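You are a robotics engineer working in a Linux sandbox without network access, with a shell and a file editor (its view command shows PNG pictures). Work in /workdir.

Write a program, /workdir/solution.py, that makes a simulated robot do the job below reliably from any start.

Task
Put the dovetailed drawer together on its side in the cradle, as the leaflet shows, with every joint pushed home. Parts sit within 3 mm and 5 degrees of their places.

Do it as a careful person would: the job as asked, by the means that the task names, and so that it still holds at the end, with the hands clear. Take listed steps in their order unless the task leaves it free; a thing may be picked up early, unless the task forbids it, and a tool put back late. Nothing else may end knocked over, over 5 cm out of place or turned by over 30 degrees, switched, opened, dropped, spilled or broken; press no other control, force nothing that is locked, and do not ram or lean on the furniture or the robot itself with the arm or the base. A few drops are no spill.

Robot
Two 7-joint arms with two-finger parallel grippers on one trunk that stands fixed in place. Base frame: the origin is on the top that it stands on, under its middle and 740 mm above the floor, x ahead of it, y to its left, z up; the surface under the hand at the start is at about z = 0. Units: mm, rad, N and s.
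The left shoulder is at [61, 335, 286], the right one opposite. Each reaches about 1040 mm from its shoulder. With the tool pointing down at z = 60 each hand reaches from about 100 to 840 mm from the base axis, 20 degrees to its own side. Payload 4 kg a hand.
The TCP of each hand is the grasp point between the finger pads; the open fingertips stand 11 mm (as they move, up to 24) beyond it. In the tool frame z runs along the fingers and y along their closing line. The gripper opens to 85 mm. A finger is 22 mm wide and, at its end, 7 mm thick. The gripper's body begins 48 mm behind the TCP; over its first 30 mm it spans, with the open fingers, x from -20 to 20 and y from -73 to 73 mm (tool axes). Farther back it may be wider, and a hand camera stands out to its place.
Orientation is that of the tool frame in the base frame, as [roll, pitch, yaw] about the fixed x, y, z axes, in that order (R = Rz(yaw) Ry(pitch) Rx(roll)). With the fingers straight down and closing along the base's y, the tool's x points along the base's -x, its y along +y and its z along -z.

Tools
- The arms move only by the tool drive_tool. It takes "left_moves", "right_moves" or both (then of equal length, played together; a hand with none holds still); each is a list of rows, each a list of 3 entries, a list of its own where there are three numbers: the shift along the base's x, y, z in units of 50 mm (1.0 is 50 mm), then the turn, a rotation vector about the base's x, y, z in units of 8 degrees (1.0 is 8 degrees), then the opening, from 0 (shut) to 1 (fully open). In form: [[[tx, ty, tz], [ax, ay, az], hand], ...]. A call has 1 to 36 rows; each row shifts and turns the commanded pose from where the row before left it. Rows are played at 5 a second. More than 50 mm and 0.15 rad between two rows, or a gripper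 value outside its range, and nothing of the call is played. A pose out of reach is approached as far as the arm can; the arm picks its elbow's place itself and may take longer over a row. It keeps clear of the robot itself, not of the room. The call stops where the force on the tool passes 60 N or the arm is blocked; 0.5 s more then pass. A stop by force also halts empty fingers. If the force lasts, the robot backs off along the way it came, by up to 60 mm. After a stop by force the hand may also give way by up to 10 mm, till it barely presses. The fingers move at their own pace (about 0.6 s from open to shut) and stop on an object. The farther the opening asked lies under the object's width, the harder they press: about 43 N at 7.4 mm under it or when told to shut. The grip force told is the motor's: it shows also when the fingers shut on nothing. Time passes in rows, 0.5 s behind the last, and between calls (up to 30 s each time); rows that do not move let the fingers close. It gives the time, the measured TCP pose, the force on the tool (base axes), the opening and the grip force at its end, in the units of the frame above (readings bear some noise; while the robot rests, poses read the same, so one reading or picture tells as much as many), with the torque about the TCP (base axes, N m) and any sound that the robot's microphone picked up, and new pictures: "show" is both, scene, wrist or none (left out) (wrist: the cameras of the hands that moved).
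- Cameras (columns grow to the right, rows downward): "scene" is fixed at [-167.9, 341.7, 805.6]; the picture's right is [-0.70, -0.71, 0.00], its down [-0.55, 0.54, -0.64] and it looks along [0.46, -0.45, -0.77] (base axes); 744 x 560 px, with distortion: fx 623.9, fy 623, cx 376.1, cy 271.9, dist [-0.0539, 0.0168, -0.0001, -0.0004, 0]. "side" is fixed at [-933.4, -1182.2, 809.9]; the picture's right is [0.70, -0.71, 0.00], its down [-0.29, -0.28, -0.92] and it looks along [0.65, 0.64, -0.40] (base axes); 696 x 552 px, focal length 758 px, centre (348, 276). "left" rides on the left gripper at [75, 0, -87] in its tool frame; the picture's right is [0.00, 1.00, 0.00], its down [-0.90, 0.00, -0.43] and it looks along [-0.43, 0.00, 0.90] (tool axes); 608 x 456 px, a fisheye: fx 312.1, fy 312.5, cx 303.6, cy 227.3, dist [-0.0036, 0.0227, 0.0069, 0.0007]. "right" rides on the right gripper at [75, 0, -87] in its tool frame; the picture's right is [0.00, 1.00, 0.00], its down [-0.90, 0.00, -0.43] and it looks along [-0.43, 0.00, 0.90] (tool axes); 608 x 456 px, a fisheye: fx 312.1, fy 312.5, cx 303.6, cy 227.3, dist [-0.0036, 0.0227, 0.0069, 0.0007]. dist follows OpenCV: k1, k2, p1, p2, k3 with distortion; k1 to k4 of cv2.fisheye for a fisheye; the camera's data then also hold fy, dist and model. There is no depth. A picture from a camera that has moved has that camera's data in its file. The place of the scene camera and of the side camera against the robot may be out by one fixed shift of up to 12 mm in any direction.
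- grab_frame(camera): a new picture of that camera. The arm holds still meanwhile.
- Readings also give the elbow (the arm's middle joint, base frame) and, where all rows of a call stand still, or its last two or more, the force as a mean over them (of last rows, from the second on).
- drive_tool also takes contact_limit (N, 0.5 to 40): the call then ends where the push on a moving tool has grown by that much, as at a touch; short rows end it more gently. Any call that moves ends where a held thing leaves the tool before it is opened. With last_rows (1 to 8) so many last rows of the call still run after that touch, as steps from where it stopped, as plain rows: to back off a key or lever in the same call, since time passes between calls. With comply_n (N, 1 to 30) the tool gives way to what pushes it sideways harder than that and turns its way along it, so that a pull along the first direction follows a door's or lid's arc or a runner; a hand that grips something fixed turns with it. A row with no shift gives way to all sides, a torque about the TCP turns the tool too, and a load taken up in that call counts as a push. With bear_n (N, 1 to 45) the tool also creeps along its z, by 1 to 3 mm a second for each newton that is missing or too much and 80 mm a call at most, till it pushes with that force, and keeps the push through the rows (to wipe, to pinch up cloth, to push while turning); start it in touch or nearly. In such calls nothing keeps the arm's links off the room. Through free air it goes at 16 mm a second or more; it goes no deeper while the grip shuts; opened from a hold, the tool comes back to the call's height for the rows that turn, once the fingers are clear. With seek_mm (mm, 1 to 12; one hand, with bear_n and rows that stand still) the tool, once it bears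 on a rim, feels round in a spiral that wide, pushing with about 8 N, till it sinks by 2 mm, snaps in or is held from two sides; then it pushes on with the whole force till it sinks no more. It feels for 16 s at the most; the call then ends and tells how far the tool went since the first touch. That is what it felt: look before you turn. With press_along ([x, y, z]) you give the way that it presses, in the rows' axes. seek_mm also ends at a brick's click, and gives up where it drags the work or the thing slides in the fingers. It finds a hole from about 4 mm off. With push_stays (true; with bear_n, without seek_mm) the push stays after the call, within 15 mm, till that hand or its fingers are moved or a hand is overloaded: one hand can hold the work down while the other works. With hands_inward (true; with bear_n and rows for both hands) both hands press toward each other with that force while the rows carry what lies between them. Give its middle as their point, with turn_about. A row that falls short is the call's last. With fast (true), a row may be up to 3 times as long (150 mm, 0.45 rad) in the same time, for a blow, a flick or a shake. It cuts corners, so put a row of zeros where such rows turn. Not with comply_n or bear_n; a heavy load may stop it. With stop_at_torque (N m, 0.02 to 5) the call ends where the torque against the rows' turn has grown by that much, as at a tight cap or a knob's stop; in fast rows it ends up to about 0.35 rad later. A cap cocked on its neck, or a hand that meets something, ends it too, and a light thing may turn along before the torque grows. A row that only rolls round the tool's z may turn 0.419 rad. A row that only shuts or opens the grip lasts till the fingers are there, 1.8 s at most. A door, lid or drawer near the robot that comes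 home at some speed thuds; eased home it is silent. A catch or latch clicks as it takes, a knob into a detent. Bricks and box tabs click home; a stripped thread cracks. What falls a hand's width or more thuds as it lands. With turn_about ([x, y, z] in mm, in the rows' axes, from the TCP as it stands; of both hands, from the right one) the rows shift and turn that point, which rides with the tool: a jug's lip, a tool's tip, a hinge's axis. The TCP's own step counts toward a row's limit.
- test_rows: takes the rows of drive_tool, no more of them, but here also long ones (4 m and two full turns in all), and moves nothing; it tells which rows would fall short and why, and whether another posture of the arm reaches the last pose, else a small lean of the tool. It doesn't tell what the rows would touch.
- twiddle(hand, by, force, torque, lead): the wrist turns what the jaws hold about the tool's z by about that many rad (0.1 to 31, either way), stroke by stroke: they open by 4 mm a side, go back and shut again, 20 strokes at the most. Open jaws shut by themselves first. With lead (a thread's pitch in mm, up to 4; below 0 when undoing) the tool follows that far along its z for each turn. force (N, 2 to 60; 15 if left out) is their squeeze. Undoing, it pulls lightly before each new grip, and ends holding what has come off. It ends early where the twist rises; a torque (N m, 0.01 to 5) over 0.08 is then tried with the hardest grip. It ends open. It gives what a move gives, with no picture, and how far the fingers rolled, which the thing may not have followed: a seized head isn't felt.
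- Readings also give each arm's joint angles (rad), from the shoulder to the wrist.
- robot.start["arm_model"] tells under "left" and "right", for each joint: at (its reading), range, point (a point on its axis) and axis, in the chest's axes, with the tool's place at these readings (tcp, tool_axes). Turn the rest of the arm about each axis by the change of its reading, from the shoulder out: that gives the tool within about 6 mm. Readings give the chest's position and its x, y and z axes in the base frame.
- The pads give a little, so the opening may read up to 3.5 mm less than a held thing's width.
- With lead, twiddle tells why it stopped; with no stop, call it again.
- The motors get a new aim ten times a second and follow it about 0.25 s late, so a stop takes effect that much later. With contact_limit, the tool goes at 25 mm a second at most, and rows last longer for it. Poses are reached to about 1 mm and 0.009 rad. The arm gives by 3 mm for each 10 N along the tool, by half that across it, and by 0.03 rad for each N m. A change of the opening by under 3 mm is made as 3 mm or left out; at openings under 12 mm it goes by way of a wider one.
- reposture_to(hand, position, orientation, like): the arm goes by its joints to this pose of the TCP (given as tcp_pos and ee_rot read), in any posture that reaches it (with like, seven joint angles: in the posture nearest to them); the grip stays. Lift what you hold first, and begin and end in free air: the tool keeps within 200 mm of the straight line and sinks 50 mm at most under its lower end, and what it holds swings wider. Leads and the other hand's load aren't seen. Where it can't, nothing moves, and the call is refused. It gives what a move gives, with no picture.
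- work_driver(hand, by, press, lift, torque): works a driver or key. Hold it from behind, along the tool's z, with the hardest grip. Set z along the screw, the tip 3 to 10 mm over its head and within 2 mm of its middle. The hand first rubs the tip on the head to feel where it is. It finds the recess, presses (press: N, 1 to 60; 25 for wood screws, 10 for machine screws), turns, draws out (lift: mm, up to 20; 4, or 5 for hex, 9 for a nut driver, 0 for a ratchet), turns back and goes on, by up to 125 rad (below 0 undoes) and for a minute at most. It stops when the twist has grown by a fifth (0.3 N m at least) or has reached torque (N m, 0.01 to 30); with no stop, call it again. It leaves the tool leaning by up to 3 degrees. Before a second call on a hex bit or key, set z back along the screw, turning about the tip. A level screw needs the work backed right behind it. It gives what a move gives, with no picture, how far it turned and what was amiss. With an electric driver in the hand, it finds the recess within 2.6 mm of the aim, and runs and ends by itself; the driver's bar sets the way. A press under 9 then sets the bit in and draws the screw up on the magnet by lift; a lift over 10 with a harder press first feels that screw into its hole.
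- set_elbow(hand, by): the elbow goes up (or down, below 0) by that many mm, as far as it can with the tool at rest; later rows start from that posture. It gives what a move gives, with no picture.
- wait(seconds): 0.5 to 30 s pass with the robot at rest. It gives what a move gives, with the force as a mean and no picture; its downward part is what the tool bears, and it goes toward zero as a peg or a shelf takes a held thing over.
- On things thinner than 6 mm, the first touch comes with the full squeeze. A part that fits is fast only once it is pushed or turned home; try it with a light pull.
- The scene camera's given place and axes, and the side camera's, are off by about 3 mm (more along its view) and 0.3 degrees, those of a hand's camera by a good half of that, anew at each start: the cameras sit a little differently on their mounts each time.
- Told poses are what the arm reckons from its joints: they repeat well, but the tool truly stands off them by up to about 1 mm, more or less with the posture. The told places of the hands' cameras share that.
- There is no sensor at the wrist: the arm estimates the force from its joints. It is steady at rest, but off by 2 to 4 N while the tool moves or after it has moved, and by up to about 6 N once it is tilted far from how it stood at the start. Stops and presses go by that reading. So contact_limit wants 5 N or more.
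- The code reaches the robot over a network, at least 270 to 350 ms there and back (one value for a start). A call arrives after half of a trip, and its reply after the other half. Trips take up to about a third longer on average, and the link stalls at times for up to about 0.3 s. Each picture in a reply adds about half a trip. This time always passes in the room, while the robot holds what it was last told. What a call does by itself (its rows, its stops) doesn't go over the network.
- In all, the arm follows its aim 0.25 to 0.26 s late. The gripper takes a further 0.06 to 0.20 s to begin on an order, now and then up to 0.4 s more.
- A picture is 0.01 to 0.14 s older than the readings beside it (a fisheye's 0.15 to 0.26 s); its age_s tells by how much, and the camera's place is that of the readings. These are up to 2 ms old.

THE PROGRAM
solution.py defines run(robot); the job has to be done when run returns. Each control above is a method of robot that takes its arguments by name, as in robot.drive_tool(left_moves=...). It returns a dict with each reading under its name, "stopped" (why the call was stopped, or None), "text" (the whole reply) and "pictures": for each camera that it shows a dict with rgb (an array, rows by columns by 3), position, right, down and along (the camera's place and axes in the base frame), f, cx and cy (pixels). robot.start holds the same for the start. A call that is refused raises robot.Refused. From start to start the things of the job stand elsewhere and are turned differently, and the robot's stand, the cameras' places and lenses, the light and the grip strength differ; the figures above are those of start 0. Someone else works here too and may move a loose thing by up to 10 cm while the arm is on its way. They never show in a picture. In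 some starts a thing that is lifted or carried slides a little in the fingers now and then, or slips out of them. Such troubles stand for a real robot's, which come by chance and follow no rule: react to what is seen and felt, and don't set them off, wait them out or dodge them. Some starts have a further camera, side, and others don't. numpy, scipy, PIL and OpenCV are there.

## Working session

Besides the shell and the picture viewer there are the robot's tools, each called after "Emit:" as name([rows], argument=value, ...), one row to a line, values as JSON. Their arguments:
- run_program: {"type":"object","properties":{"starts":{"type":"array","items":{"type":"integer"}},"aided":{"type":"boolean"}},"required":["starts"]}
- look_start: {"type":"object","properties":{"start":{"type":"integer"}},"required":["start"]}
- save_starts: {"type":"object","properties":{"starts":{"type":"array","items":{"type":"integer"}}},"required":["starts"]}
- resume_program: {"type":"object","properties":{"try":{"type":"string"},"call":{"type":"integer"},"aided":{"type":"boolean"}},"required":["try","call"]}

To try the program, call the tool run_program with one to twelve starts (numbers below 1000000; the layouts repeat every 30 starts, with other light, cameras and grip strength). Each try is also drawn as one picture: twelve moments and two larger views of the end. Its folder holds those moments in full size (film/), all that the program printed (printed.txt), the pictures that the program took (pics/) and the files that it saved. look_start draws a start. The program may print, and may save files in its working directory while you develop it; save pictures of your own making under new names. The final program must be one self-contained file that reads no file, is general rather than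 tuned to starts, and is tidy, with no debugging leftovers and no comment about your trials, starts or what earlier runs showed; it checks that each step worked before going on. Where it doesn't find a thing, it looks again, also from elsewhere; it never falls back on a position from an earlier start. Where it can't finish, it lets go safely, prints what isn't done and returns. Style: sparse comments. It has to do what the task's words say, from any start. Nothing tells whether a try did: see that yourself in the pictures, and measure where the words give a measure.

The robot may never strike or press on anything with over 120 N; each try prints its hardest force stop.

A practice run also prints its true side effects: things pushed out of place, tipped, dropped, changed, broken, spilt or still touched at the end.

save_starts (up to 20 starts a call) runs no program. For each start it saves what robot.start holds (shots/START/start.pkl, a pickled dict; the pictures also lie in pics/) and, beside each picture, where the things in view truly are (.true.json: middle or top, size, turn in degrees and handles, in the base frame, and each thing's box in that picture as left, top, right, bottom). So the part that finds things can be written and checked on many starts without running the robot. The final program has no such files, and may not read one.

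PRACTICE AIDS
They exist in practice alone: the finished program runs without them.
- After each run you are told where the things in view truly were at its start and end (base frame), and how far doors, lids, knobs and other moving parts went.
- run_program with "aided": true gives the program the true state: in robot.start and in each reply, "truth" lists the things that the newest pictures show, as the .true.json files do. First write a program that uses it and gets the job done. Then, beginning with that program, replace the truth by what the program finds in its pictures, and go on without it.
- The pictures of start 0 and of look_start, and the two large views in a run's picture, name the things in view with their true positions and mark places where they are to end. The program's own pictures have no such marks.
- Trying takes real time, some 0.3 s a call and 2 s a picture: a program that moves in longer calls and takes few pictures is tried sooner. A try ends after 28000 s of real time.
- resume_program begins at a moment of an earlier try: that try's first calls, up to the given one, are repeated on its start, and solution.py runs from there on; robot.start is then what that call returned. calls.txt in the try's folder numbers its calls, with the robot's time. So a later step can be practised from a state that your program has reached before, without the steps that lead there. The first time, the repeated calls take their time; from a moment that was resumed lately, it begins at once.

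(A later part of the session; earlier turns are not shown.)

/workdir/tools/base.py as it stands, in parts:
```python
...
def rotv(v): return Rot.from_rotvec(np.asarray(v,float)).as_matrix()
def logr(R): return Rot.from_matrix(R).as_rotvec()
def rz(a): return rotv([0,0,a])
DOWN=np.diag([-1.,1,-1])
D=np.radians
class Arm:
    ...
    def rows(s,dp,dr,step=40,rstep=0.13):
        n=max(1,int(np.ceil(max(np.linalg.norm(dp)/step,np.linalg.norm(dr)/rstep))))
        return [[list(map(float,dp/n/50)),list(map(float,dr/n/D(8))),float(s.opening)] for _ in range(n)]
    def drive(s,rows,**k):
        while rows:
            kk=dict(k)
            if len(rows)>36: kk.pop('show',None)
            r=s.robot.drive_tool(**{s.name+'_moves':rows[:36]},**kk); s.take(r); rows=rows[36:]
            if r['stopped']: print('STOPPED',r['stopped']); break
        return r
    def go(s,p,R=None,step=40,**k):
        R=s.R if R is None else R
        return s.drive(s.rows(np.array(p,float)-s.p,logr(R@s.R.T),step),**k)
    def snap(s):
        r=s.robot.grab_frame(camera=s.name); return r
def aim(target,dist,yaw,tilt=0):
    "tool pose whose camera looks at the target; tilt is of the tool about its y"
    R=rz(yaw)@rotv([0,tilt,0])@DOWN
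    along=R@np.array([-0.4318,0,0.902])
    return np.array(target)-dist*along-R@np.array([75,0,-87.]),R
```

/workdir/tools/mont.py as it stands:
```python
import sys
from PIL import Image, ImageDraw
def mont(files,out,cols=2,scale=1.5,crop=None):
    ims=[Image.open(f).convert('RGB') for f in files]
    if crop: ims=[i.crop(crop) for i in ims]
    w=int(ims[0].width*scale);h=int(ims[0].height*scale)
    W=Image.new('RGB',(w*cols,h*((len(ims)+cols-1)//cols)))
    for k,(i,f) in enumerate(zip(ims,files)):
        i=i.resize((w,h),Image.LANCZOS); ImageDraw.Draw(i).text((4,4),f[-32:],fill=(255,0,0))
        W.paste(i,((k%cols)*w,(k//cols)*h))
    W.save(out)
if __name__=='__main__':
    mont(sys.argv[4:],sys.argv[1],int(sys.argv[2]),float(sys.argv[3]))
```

View /workdir/tmp/a.png

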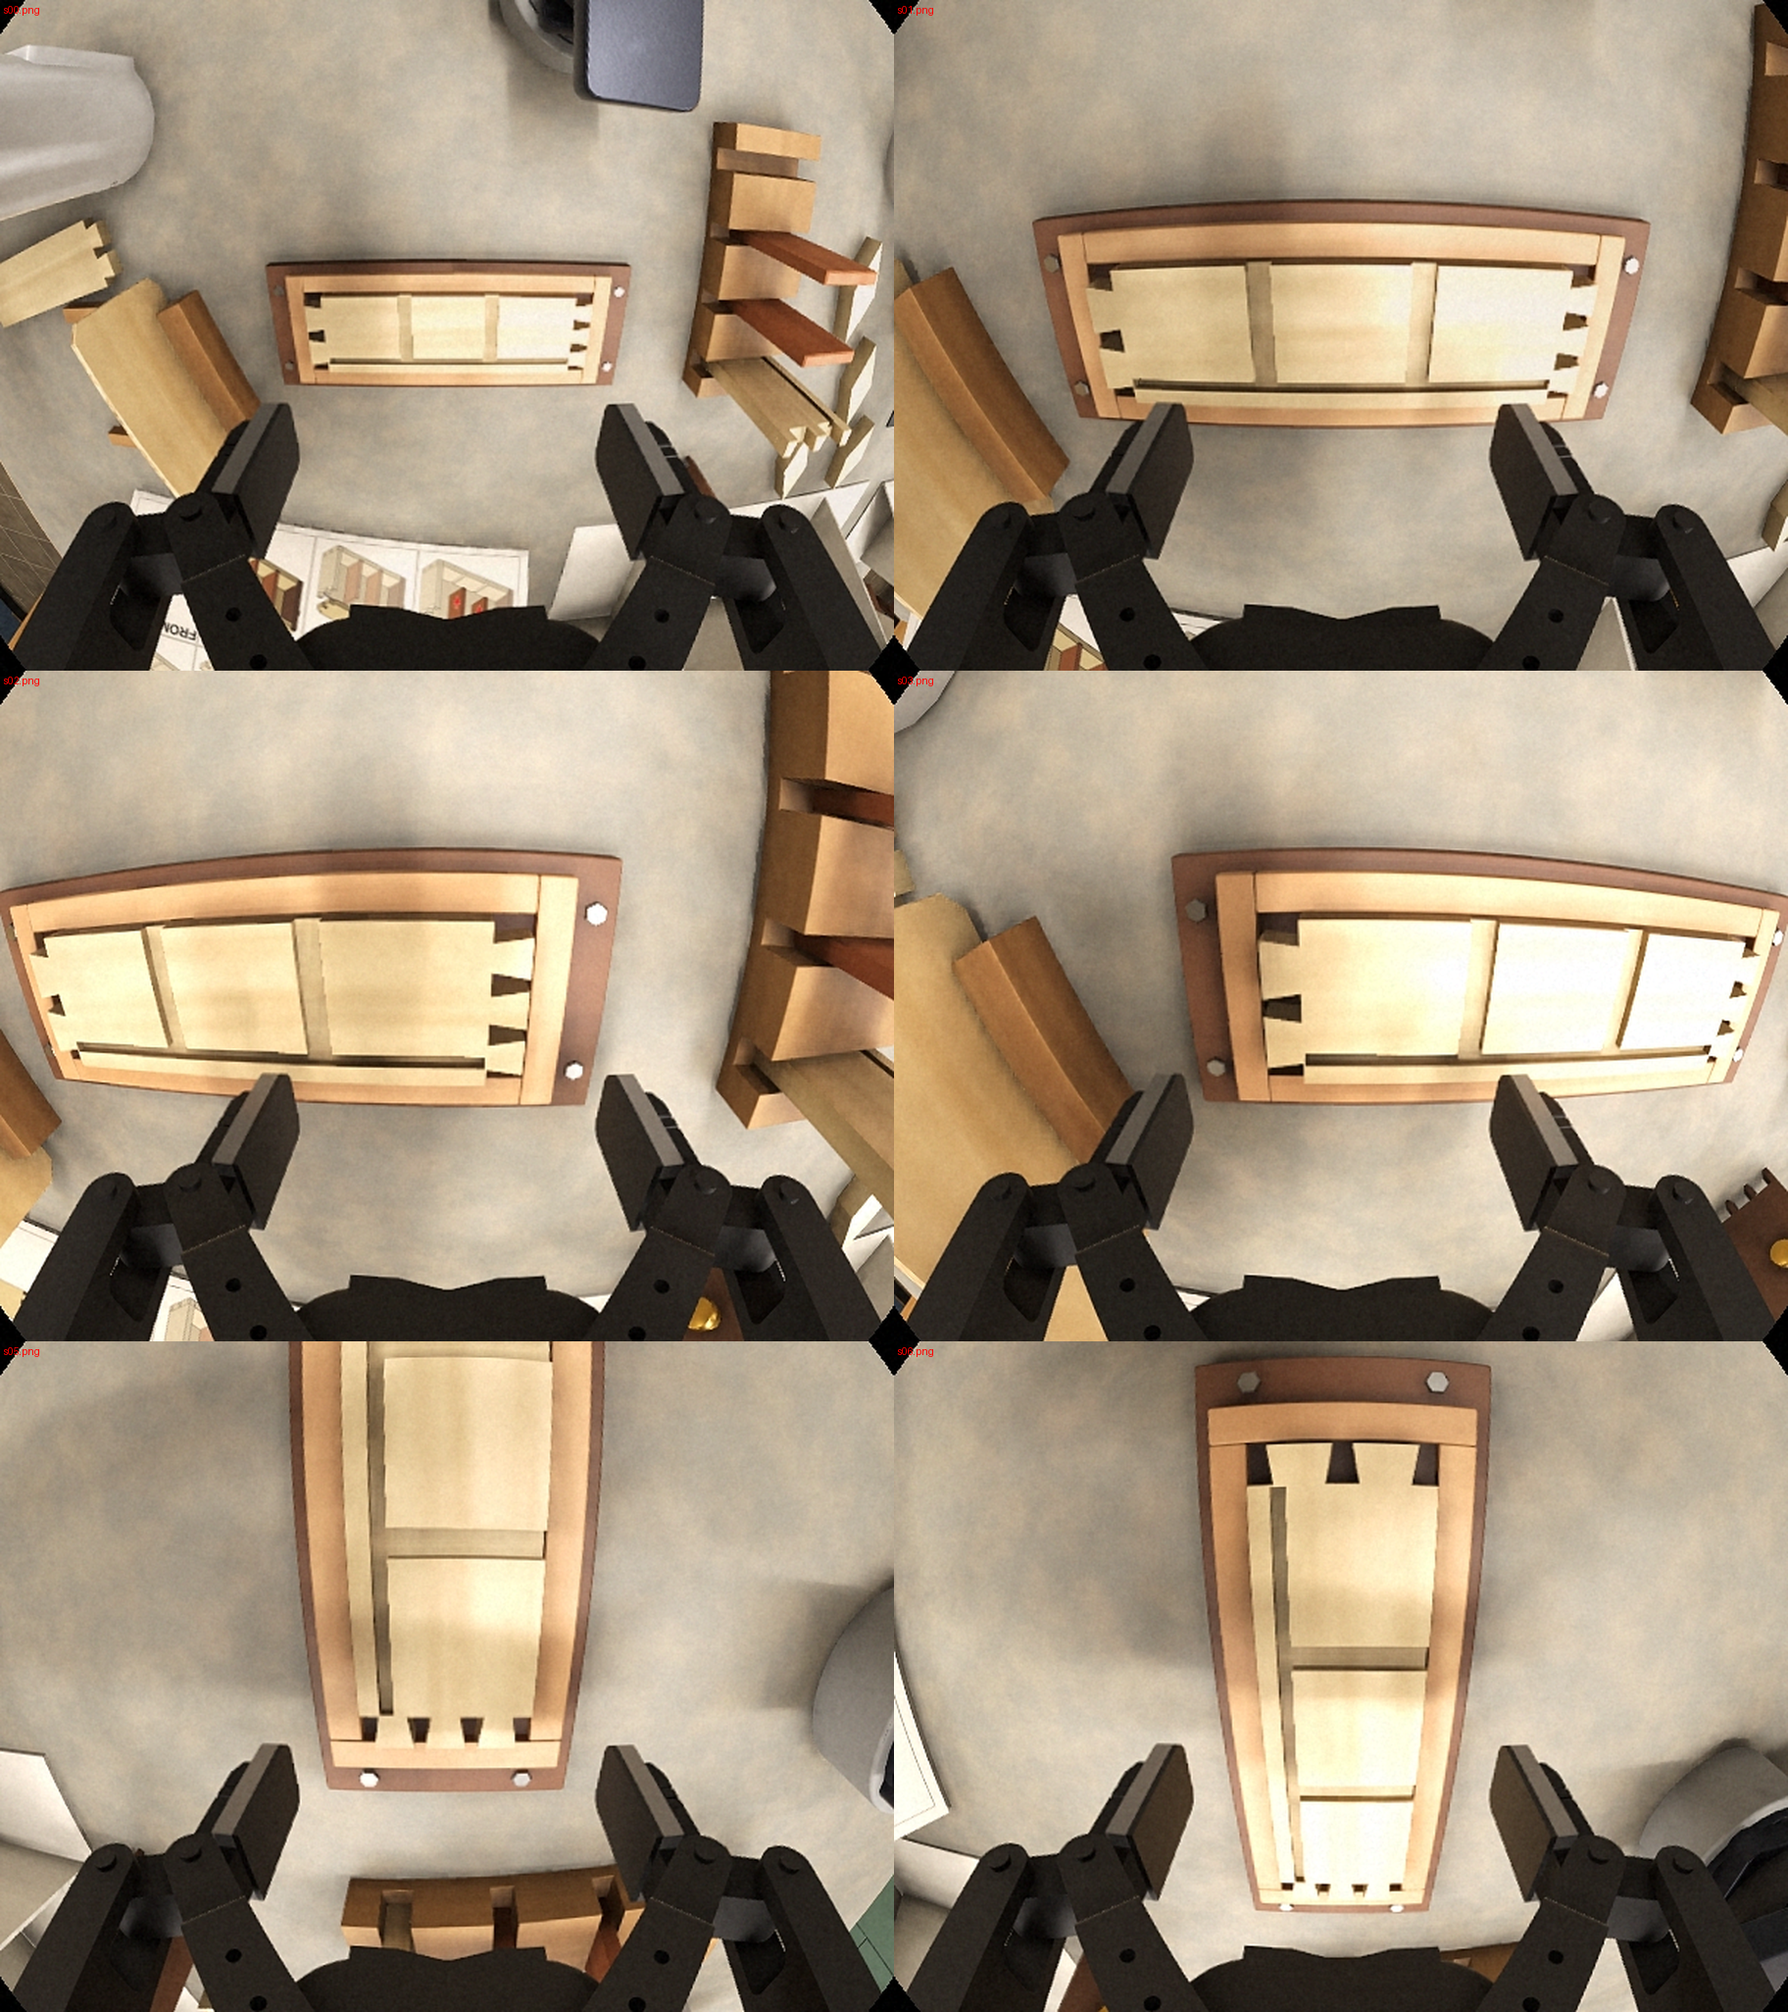

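View /workdir/tmp/b.png

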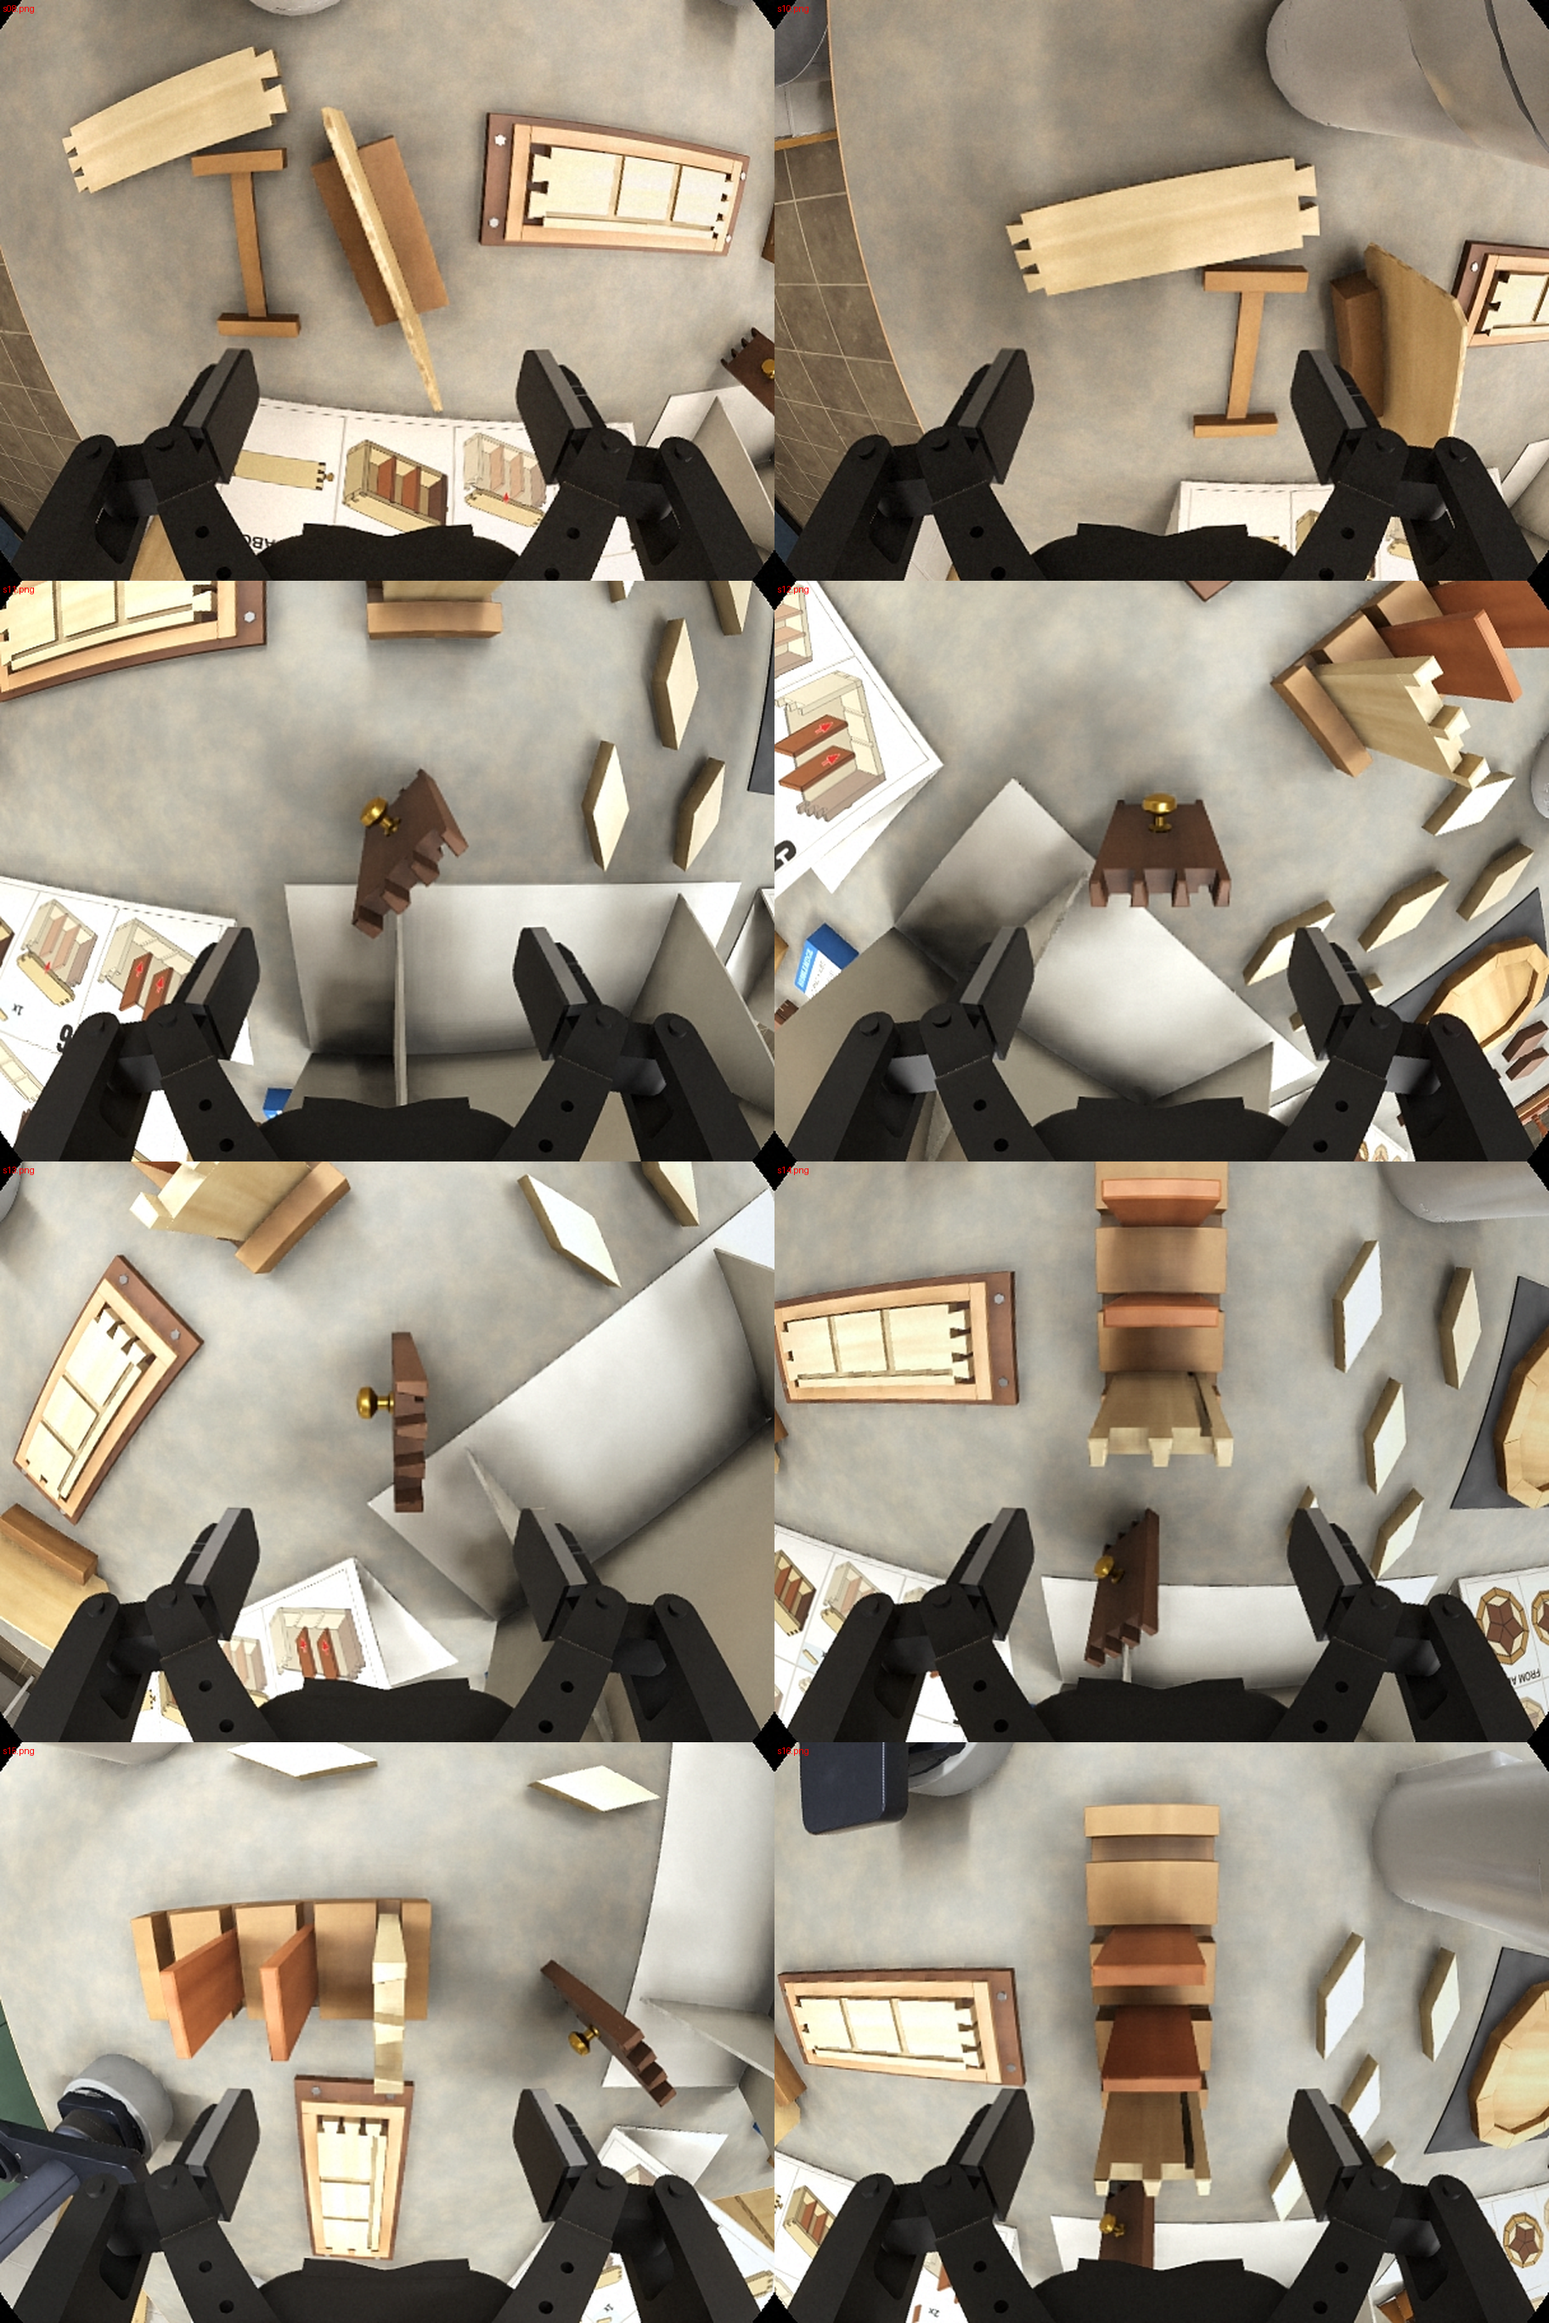

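```bash
cd /workdir; cat > tools/cam.py <<'E'
import numpy as np, cv2
class Cam:
    def __init__(s,p):
        s.rgb=p['rgb']; s.o=np.array(p['position'],float)
        M=np.array([p['right'],p['down'],p['along']],float)
        u,_,v=np.linalg.svd(M); s.M=u@v
        s.f=np.array([p['f'],p.get('fy',p['f'])]); s.c=np.array([p['cx'],p['cy']]); s.k=np.array(p.get('dist',[0]*5)); s.fish=p.get('model')=='fisheye'
    def proj(s,P):
        q=(np.asarray(P,float)-s.o)@s.M.T
        if s.fish:
            r=np.hypot(q[...,0],q[...,1])+1e-9; t=np.arctan2(r,q[...,2]); t2=t*t
            k=s.k; d=t*(1+t2*(k[0]+t2*(k[1]+t2*(k[2]+t2*k[3]))))
            return q[...,:2]*(d/r)[...,None]*s.f+s.c
        x=q[...,:2]/q[...,2:]; r2=(x*x).sum(-1,keepdims=True)
        return x*(1+s.k[0]*r2+s.k[1]*r2*r2)*s.f+s.c
    def ray(s,uv):
        x=(np.asarray(uv,float)-s.c)/s.f; d=np.linalg.norm(x,axis=-1,keepdims=True)+1e-12; t=d.copy(); k=s.k
        for _ in range(8):
            t2=t*t; t=d/(1+t2*(k[0]+t2*(k[1]+t2*(k[2]+t2*k[3]))))
        return np.concatenate([x/d*np.sin(t),np.cos(t)],-1)@s.M
def ortho(cam,o,u,v,ur,vr,ppm=8,grid=5):
    us=np.arange(ur[0],ur[1],1/ppm); vs=np.arange(vr[0],vr[1],1/ppm)
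    P=np.array(o)+us[None,:,None]*np.array(u)+vs[:,None,None]*np.array(v)
    m=cam.proj(P).astype(np.float32)
    im=cv2.remap(cam.rgb,m[...,0],m[...,1],cv2.INTER_CUBIC)
    im=np.ascontiguousarray(im)
    if grid:
        for a in np.arange(np.ceil(ur[0]/grid)*grid,ur[1],grid):
            x=int(round((a-ur[0])*ppm))
            cv2.putText(im,'%d'%a,(x-8,10),0,0.35,(255,0,0))
            for b in np.arange(np.ceil(vr[0]/grid)*grid,vr[1],grid):
                y=int(round((b-vr[0])*ppm)); cv2.circle(im,(x,y),1,(0,0,255),-1)
        for b in np.arange(np.ceil(vr[0]/grid)*grid,vr[1],grid):
            cv2.putText(im,'%d'%b,(0,int(round((b-vr[0])*ppm))+3),0,0.35,(255,0,0))
    return im
E
python3 -c "
import sys; sys.path.insert(0,'tools')
from cam import *; import pickle
from PIL import Image
S=pickle.load(open('runs/003_start0/shots.pkl','rb'))
C=[Cam(s[4]) for s in S]
o=[220,-80,21]
a=ortho(C[2],o,[0,1,0],[1,0,0],(15,130),(-50,50))
b=ortho(C[3],o,[0,1,0],[1,0,0],(-130,-15),(-50,50))
c=ortho(C[5],o,[0,1,0],[1,0,0],(15,130),(-50,50))
d=ortho(C[6],o,[0,1,0],[1,0,0],(-130,-15),(-50,50))
Image.fromarray(np.vstack([np.hstack([b,a]),np.hstack([d,c])])).save('tmp/a.png')
"
```

```text
(no output)
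```

View /workdir/tmp/a.png

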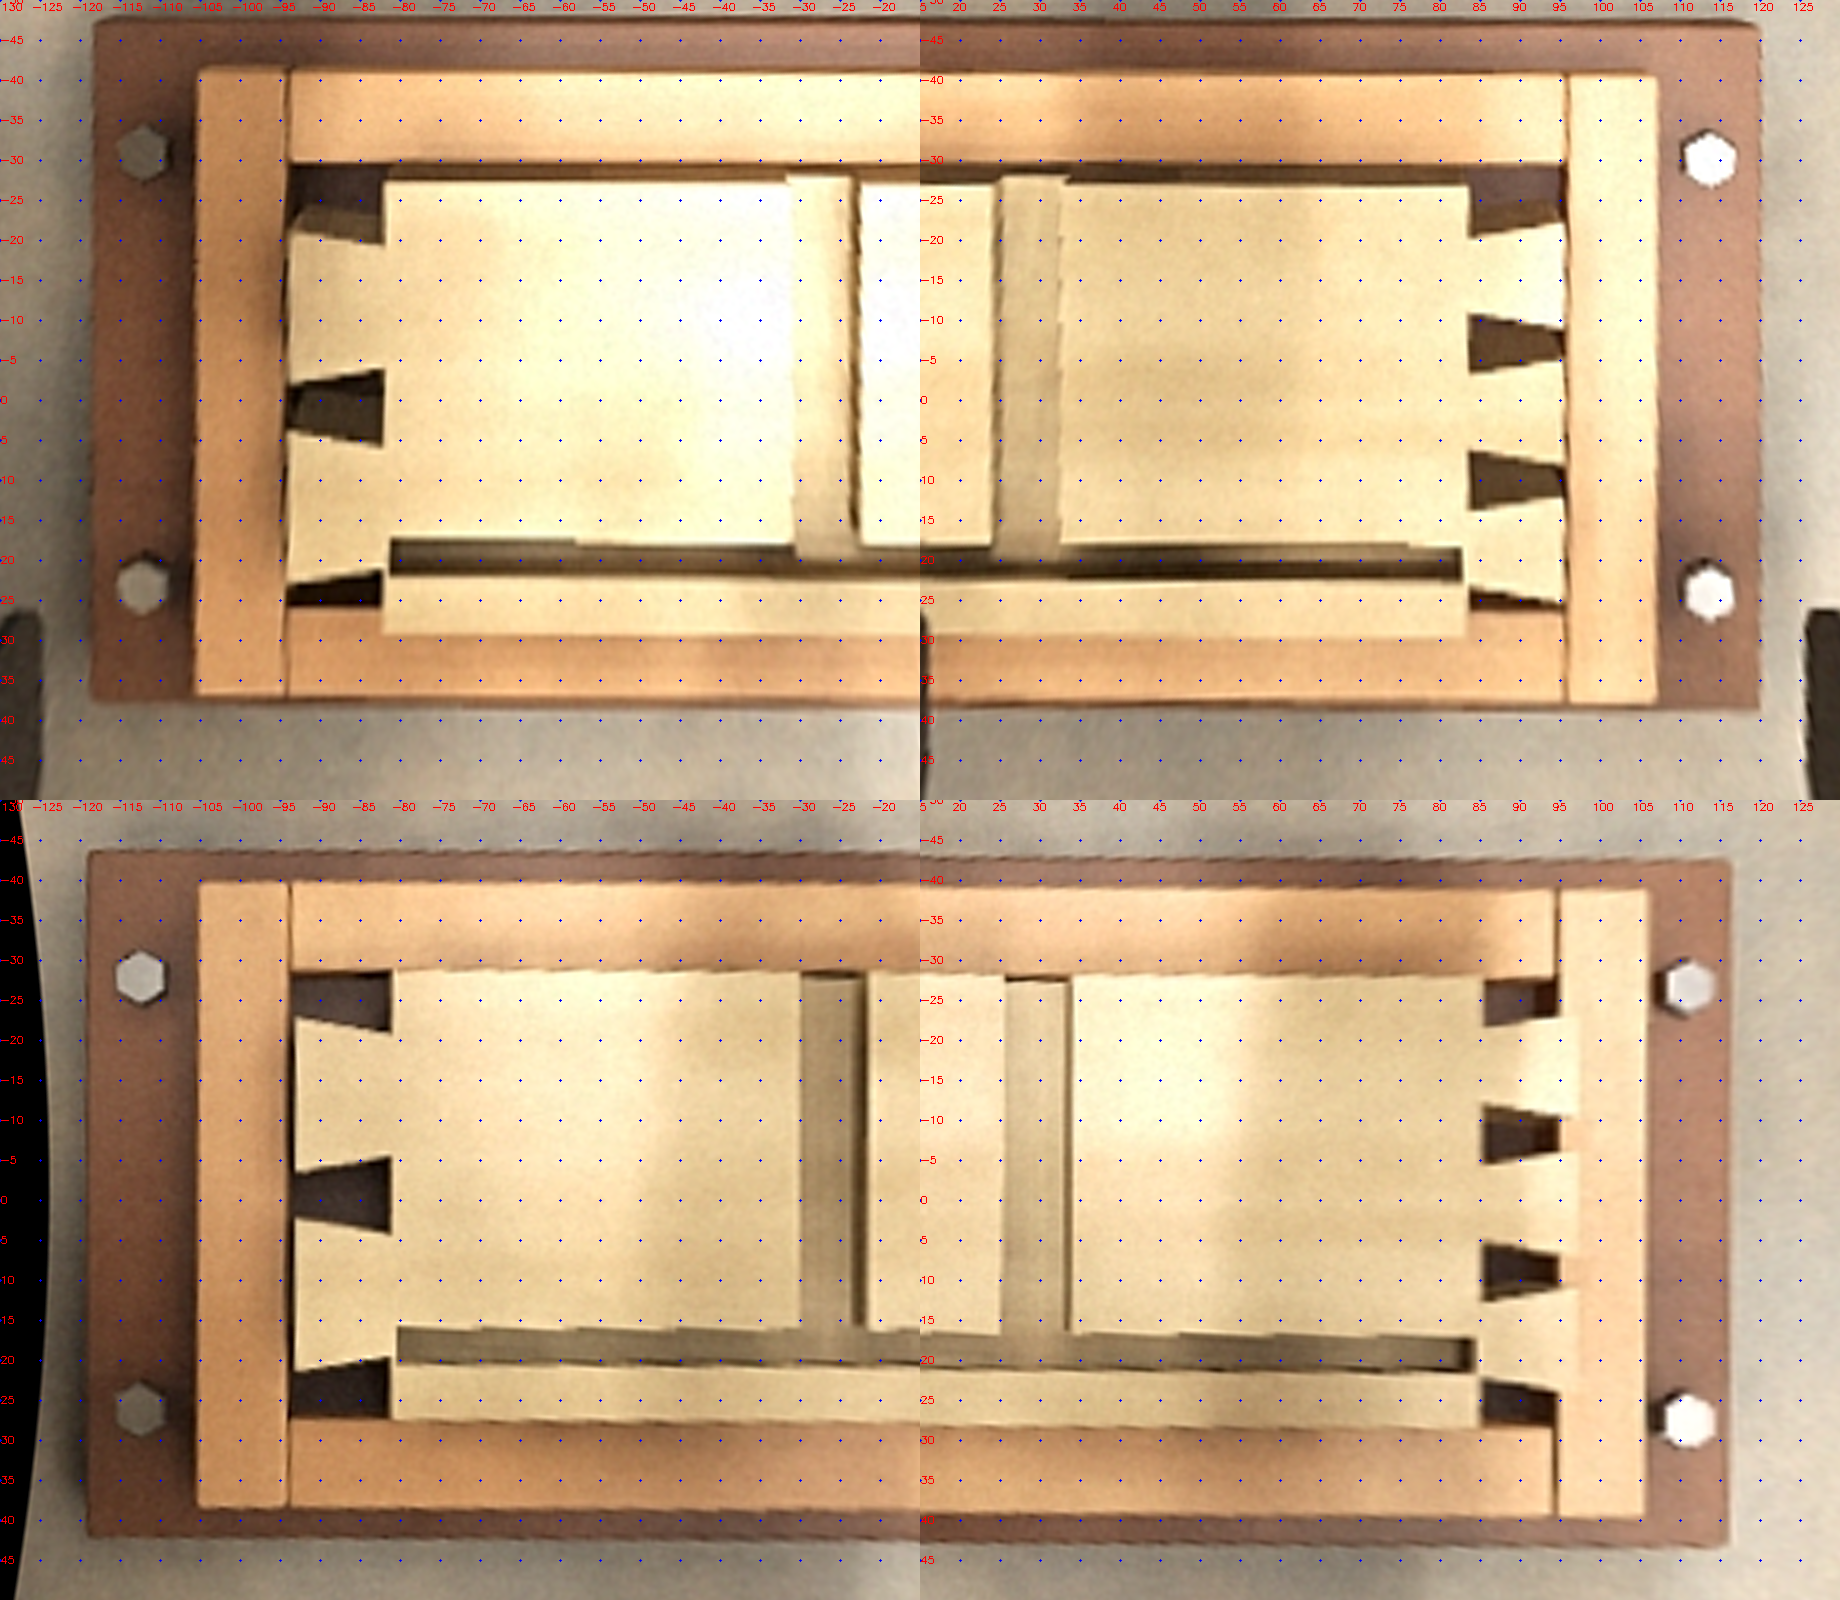

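```bash
cd /workdir; cat > tools/e1.py <<'E'
def run(robot):
    L=Arm(robot,'left',robot.start); R=Arm(robot,'right',robot.start)
    shots=[]
    def shot(a,p,Rm,tag):
        r=a.go(p,Rm); 
        r2=a.snap()
        print(tag,np.round(a.p-p,2),np.round(logr(a.R@Rm.T),4),a.q,r['time_s'])
        shots.append((tag,a.name,a.p.copy(),a.R.copy(),r2['pictures'][a.name],r2.get('truth')))
        return r,r2
    R.go([350,-300,300])
    L.go([330,130,330])
    # front: centre of the board
    n=np.array([np.cos(D(49)),np.sin(D(49)),0]); c=np.array([370,121,0])+9.5*n
    Rg=rz(D(-41))@DOWN
    L.go(c+[0,0,200],Rg)
    shot(L,c+[0,0,135],Rg,'over front')
    for k in range(4):
        r=L.go(c+[0,0,135],Rg); print('settle',np.round(L.p-c-[0,0,135],2),np.round(logr(L.R@Rg.T),4))
    shot(L,c+[0,0,102],Rg,'at front')
    L.opening=0
    r=L.drive(L.rows(np.zeros(3),np.zeros(3))); print(r['text'])
    shot(L,c+[0,0,260],Rg,'front in hand')
    L.go([300,60,260],DOWN)
    print(L.last['text'])
    R.go([300,-200,200])
    def look(t,yaw,tilt,d,tag):
        shot(R,*aim(t,d,yaw,tilt),tag)
    R.go([300,-150,230],rz(D(90))@rotv([0,D(-60),0])@DOWN)
    look([300,54,200],D(90),D(-64),190,'inner face')
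    look([300,54,170],D(90),D(-64),140,'inner face')
    L.go([300,60,260],rz(D(90))@DOWN)
    look([300,32,170],D(90),D(-64),140,'edge')
    L.go([300,60,260],rz(D(179))@DOWN)
    look([300,54,170],D(90),D(-64),150,'outer')
    L.go([300,60,260],rz(D(90))@DOWN)
    R.go([300,-150,230],rz(D(90))@rotv([0,D(-60),0])@DOWN)
    L.go([300,60,260],DOWN)
    L.go(c+[0,0,260],Rg)
    L.go(c+[0,0,110],Rg)
    r=L.go(c+[0,0,98],Rg,contact_limit=6); print(r['text'])
    L.opening=1;L.drive(L.rows(np.zeros(3),np.zeros(3)))
    L.go(c+[0,0,260],Rg)
    n=np.array([np.cos(D(3)),np.sin(D(3)),0]); c=np.array([241,146,0])
    Rg=rz(D(93))@DOWN
    L.go(c+[0,0,260],Rg)
    L.opening=0.5
    shot(L,c+[0,0,145],Rg,'over back')
    L.go(c+[0,0,110],Rg)
    L.opening=0
    r=L.drive(L.rows(np.zeros(3),np.zeros(3))); print(r['text'])
    shot(L,c+[0,0,260],Rg,'back in hand')
    L.go([300,60,260],rz(D(179))@DOWN)
    look([300,54,200],D(90),D(-64),190,'b1')
    look([300,54,170],D(90),D(-64),140,'b1')
    L.go([300,60,260],rz(D(90))@DOWN)
    look([300,32,170],D(90),D(-64),140,'edge')
    L.go([300,60,260],DOWN)
    look([300,54,170],D(90),D(-64),140,'b2')
    pickle.dump(shots,open('shots.pkl','wb'))
E
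cat tools/base.py tools/e1.py > solution.py
```

```text
(no output)
```

Emit:
run_program(starts=[0], aided=true)

```text
start 0: the program ran to its end; ended at 82 s after 53 calls; force stops 0; side effects: dovetail back is still touched; picture: runs/004_start0/film.png
truly, at the start (base frame, mm): drawer front middle [370.0, 121.0, 60.0], turned 49.0 degrees; drawer back middle [241.0, 146.0, 68.0], turned 3.0 degrees; drawer bottom middle [256.0, -271.0, 60.0], turned 20.0 degrees; divider middle [141.0, 141.0, 60.0], turned 3.0 degrees; divider middle [191.0, 143.0, 60.0], turned 3.0 degrees; upper drawer side middle [172.0, -435.0, 6.0], turned 102.0 degrees; drawer leaflet middle [533.0, -220.0, 133.0], turned -97.0 degrees; carton leaflet middle [531.0, 255.0, 133.0], turned 90.0 degrees; panel block middle [256.0, -273.0, 15.0], turned -70.0 degrees; board rest middle [270.0, -375.0, 7.0], turned -90.0 degrees; slim diamond middle [370.0, 275.0, 10.0], turned -83.0 degrees; lower drawer side middle [220.0, -80.0, 15.0], turned -90.0 degrees; slim diamond middle [370.0, 370.0, 10.0], turned -99.0 degrees; slim diamond middle [275.0, 322.0, 10.0], turned -86.0 degrees; slotted block middle [166.0, 142.0, 15.0], turned 3.0 degrees; slim diamond middle [180.0, 275.0, 10.0], turned -96.0 degrees
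truly, at the end (base frame, mm): drawer front middle [370.0, 121.0, 60.0], turned 49.0 degrees; drawer back middle [299.0, 59.0, 218.0], turned -90.0 degrees; drawer bottom middle [256.0, -271.0, 60.0], turned 20.0 degrees; divider middle [141.0, 141.0, 60.0], turned 3.0 degrees; divider middle [191.0, 143.0, 60.0], turned 3.0 degrees; upper drawer side middle [172.0, -435.0, 6.0], turned 102.0 degrees; lower drawer side middle [220.0, -80.0, 15.0], turned -90.0 degrees; slotted block middle [166.0, 142.0, 15.0], turned 3.0 degrees; slim diamond middle [370.0, 275.0, 10.0], turned -83.0 degrees; slim diamond middle [180.0, 275.0, 10.0], turned -96.0 degrees; slim diamond middle [275.0, 322.0, 10.0], turned -86.0 degrees; carton leaflet middle [531.0, 255.0, 133.0], turned 90.0 degrees; drawer leaflet middle [533.0, -220.0, 133.0], turned -97.0 degrees; panel block middle [256.0, -273.0, 15.0], turned -70.0 degrees; slim diamond middle [370.0, 370.0, 10.0], turned -99.0 degrees; slim diamond middle [180.0, 370.0, 10.0], turned -82.0 degrees
h as was asked; the commanded pose now lies on the row's line, as far along as the tool got
time_s: 50.7
left_tcp_pos: [375.9, 127.8, 101.9]
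left_ee_rot: [3.14, -0.003, 2.429]
left_force: [1.5, 1.3, 0.3]
left_wrist_torque: [-0.27, 0.3, -0.08]
left_grip_width: 12.0
left_finger_force: 42.6
left_joint angles: [-0.026, 0.634, -0.855, 2.016, 0.672, 0.803, 2.627]
left_elbow: [305.0, 344.2, 628.0]
right_tcp_pos: [300.9, -150.1, 229.9]
right_ee_rot: [-3.14, 1.049, -1.567]
right_force: [0.2, 0.9, -1.1]
right_wrist_torque: [0.4, 0.08, -0.11]
right_grip_width: 85.3
right_finger_force: 0.0
right_joint angles: [-0.789, 1.916, -2.466, 2.414, 1.168, 1.36, 3.065]
right_elbow: [328.0, -624.0, 146.9]
left joints allow a turn about the tool's z of: [0.873, -6.283]
chest position: [-0.1, -0.0, 285.8]
chest axes: [[1.0, 0.0, 0.0], [0.0, 1.0, 0.0], [0.0, 0.0, 1.0]]
stopped in row 1 (left hand): the force on the tool changed by as much as was asked; the commanded pose now lies on the row's line, as far along as the tool got
over back [-0.7  0.   0.2] [ 0.0018  0.0037 -0.0016] [ 0.084  0.243 -0.822  2.3    0.274  0.696  0.417] 60.6
time_s: 63.5
left_tcp_pos: [241.1, 146.7, 109.9]
left_ee_rot: [-3.136, -0.002, -1.519]
left_force: [0.3, 0.5, -0.6]
left_mean force: [0.39, 0.55, -0.66]
left_wrist_torque: [-0.07, -0.01, -0.07]
left_grip_width: 12.0
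left_finger_force: 42.4
left_joint angles: [0.204, 0.333, -0.716, 2.367, 0.426, 0.555, 0.258]
left_elbow: [193.0, 310.0, 685.0]
right_tcp_pos: [300.9, -150.1, 229.9]
right_ee_rot: [-3.14, 1.049, -1.567]
right_force: [0.0, 0.9, -1.0]
right_mean force: [-0.04, 0.85, -1.02]
right_wrist_torque: [0.39, 0.06, -0.13]
right_grip_width: 85.3
right_finger_force: 0.0
right_joint angles: [-0.789, 1.916, -2.466, 2.414, 1.168, 1.36, 3.065]
right_elbow: [328.1, -624.0, 147.0]
left joints allow a turn about the tool's z of: [4.014, -5.585]
chest position: [-0.1, -0.0, 285.8]
chest axes: [[1.0, 0.0, 0.0], [0.0, 1.0, 0.0], [0.0, 0.0, 1.0]]
back in hand [-0.2 -0.5 -0.3] [-0.0002  0.0036  0.0014] [-0.133 -0.058 -0.859  2.056 -0.051  1.126  0.813] 65.1
b1 [-1.1   0.23 -0.06] [-0.007   0.0007  0.0032] [-0.44   1.855 -2.283  2.473  1.63   1.208  2.726] 70.4
b1 [ 1.2   0.03 -0.29] [0.005  0.0007 0.0032] [-0.367  1.859 -2.053  2.459  1.888  1.084  2.653] 72.1
edge [-0.4  -0.47  0.11] [ 0.003  -0.0016 -0.0084] [-0.464  1.813 -2.014  2.492  1.852  1.012  2.653] 76.7
b2 [0.   0.33 0.31] [-0.007  -0.0012  0.0015] [-0.389  1.789 -1.995  2.457  1.897  1.016  2.615] 81.7
```

```bash
cd /workdir; grep -E "settle|front|inner|edge|outer" runs/004_start0/printed.txt; cat > tools/dump.py <<'E'
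import pickle,sys
from PIL import Image
S=pickle.load(open(sys.argv[1]+'/shots.pkl','rb'))
for i,s in enumerate(S): Image.fromarray(s[4]['rgb']).save(f'/workdir/tmp/s{i:02d}.png'); print(i,s[0],end='; ')
E
python3 tools/dump.py runs/004_start0; cd tmp; python3 ../tools/mont.py a.png 3 1 s00.png s01.png s02.png s03.png s04.png s05.png s06.png s07.png s08.png s09.png s10.png s11.png s12.png
```

```text
over front [-0.43 -0.37 -0.2 ] [ 0.0004 -0.0004 -0.002 ] [ 0.045  0.503 -0.719  1.983  0.45   0.82   2.841] 6.2
settle [-0.03  0.53  0.1 ] [-0.0001 -0.0026  0.007 ]
settle [ 0.77 -0.27 -0.2 ] [ 0.0005 -0.0018 -0.002 ]
settle [-0.63 -0.27 -0.2 ] [ 0.0005 -0.0018 -0.002 ]
settle [ 0.17  0.53 -0.1 ] [-0.0063  0.0028 -0.002 ]
at front [-0.43 -0.07  0.7 ] [ 0.0058  0.0042 -0.002 ] [ 0.091  0.564 -0.667  2.014  0.515  0.742  2.782] 11.7
front in hand [-0.23 -0.57  0.5 ] [-0.0009 -0.0019 -0.005 ] [-0.215  0.387 -1.066  1.754  0.361  1.215  2.913] 15.5
inner face [-0.6   0.53  0.14] [-0.001  -0.0002 -0.0056] [-0.435  1.861 -2.288  2.48   1.644  1.215  2.714] 25.3
inner face [-0.1  -0.67 -0.59] [-0.002   0.0016 -0.004 ] [-0.344  1.874 -2.086  2.468  1.888  1.133  2.641] 27.0
edge [0.5  0.23 0.61] [-0.      0.0007  0.0032] [-0.449  1.841 -2.051  2.477  1.819  1.049  2.693] 31.9
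outer [-0.3   0.63 -0.27] [-0.002   0.0007  0.0032] [-0.407  1.833 -2.037  2.468  1.861  1.052  2.658] 36.6
edge [-0.4  -0.47  0.11] [ 0.003  -0.0016 -0.0084] [-0.464  1.813 -2.014  2.492  1.852  1.012  2.653] 76.7
0 over front; 1 at front; 2 front in hand; 3 inner face; 4 inner face; 5 edge; 6 outer; 7 over back; 8 back in hand; 9 b1; 10 b1; 11 edge; 12 b2; 
```

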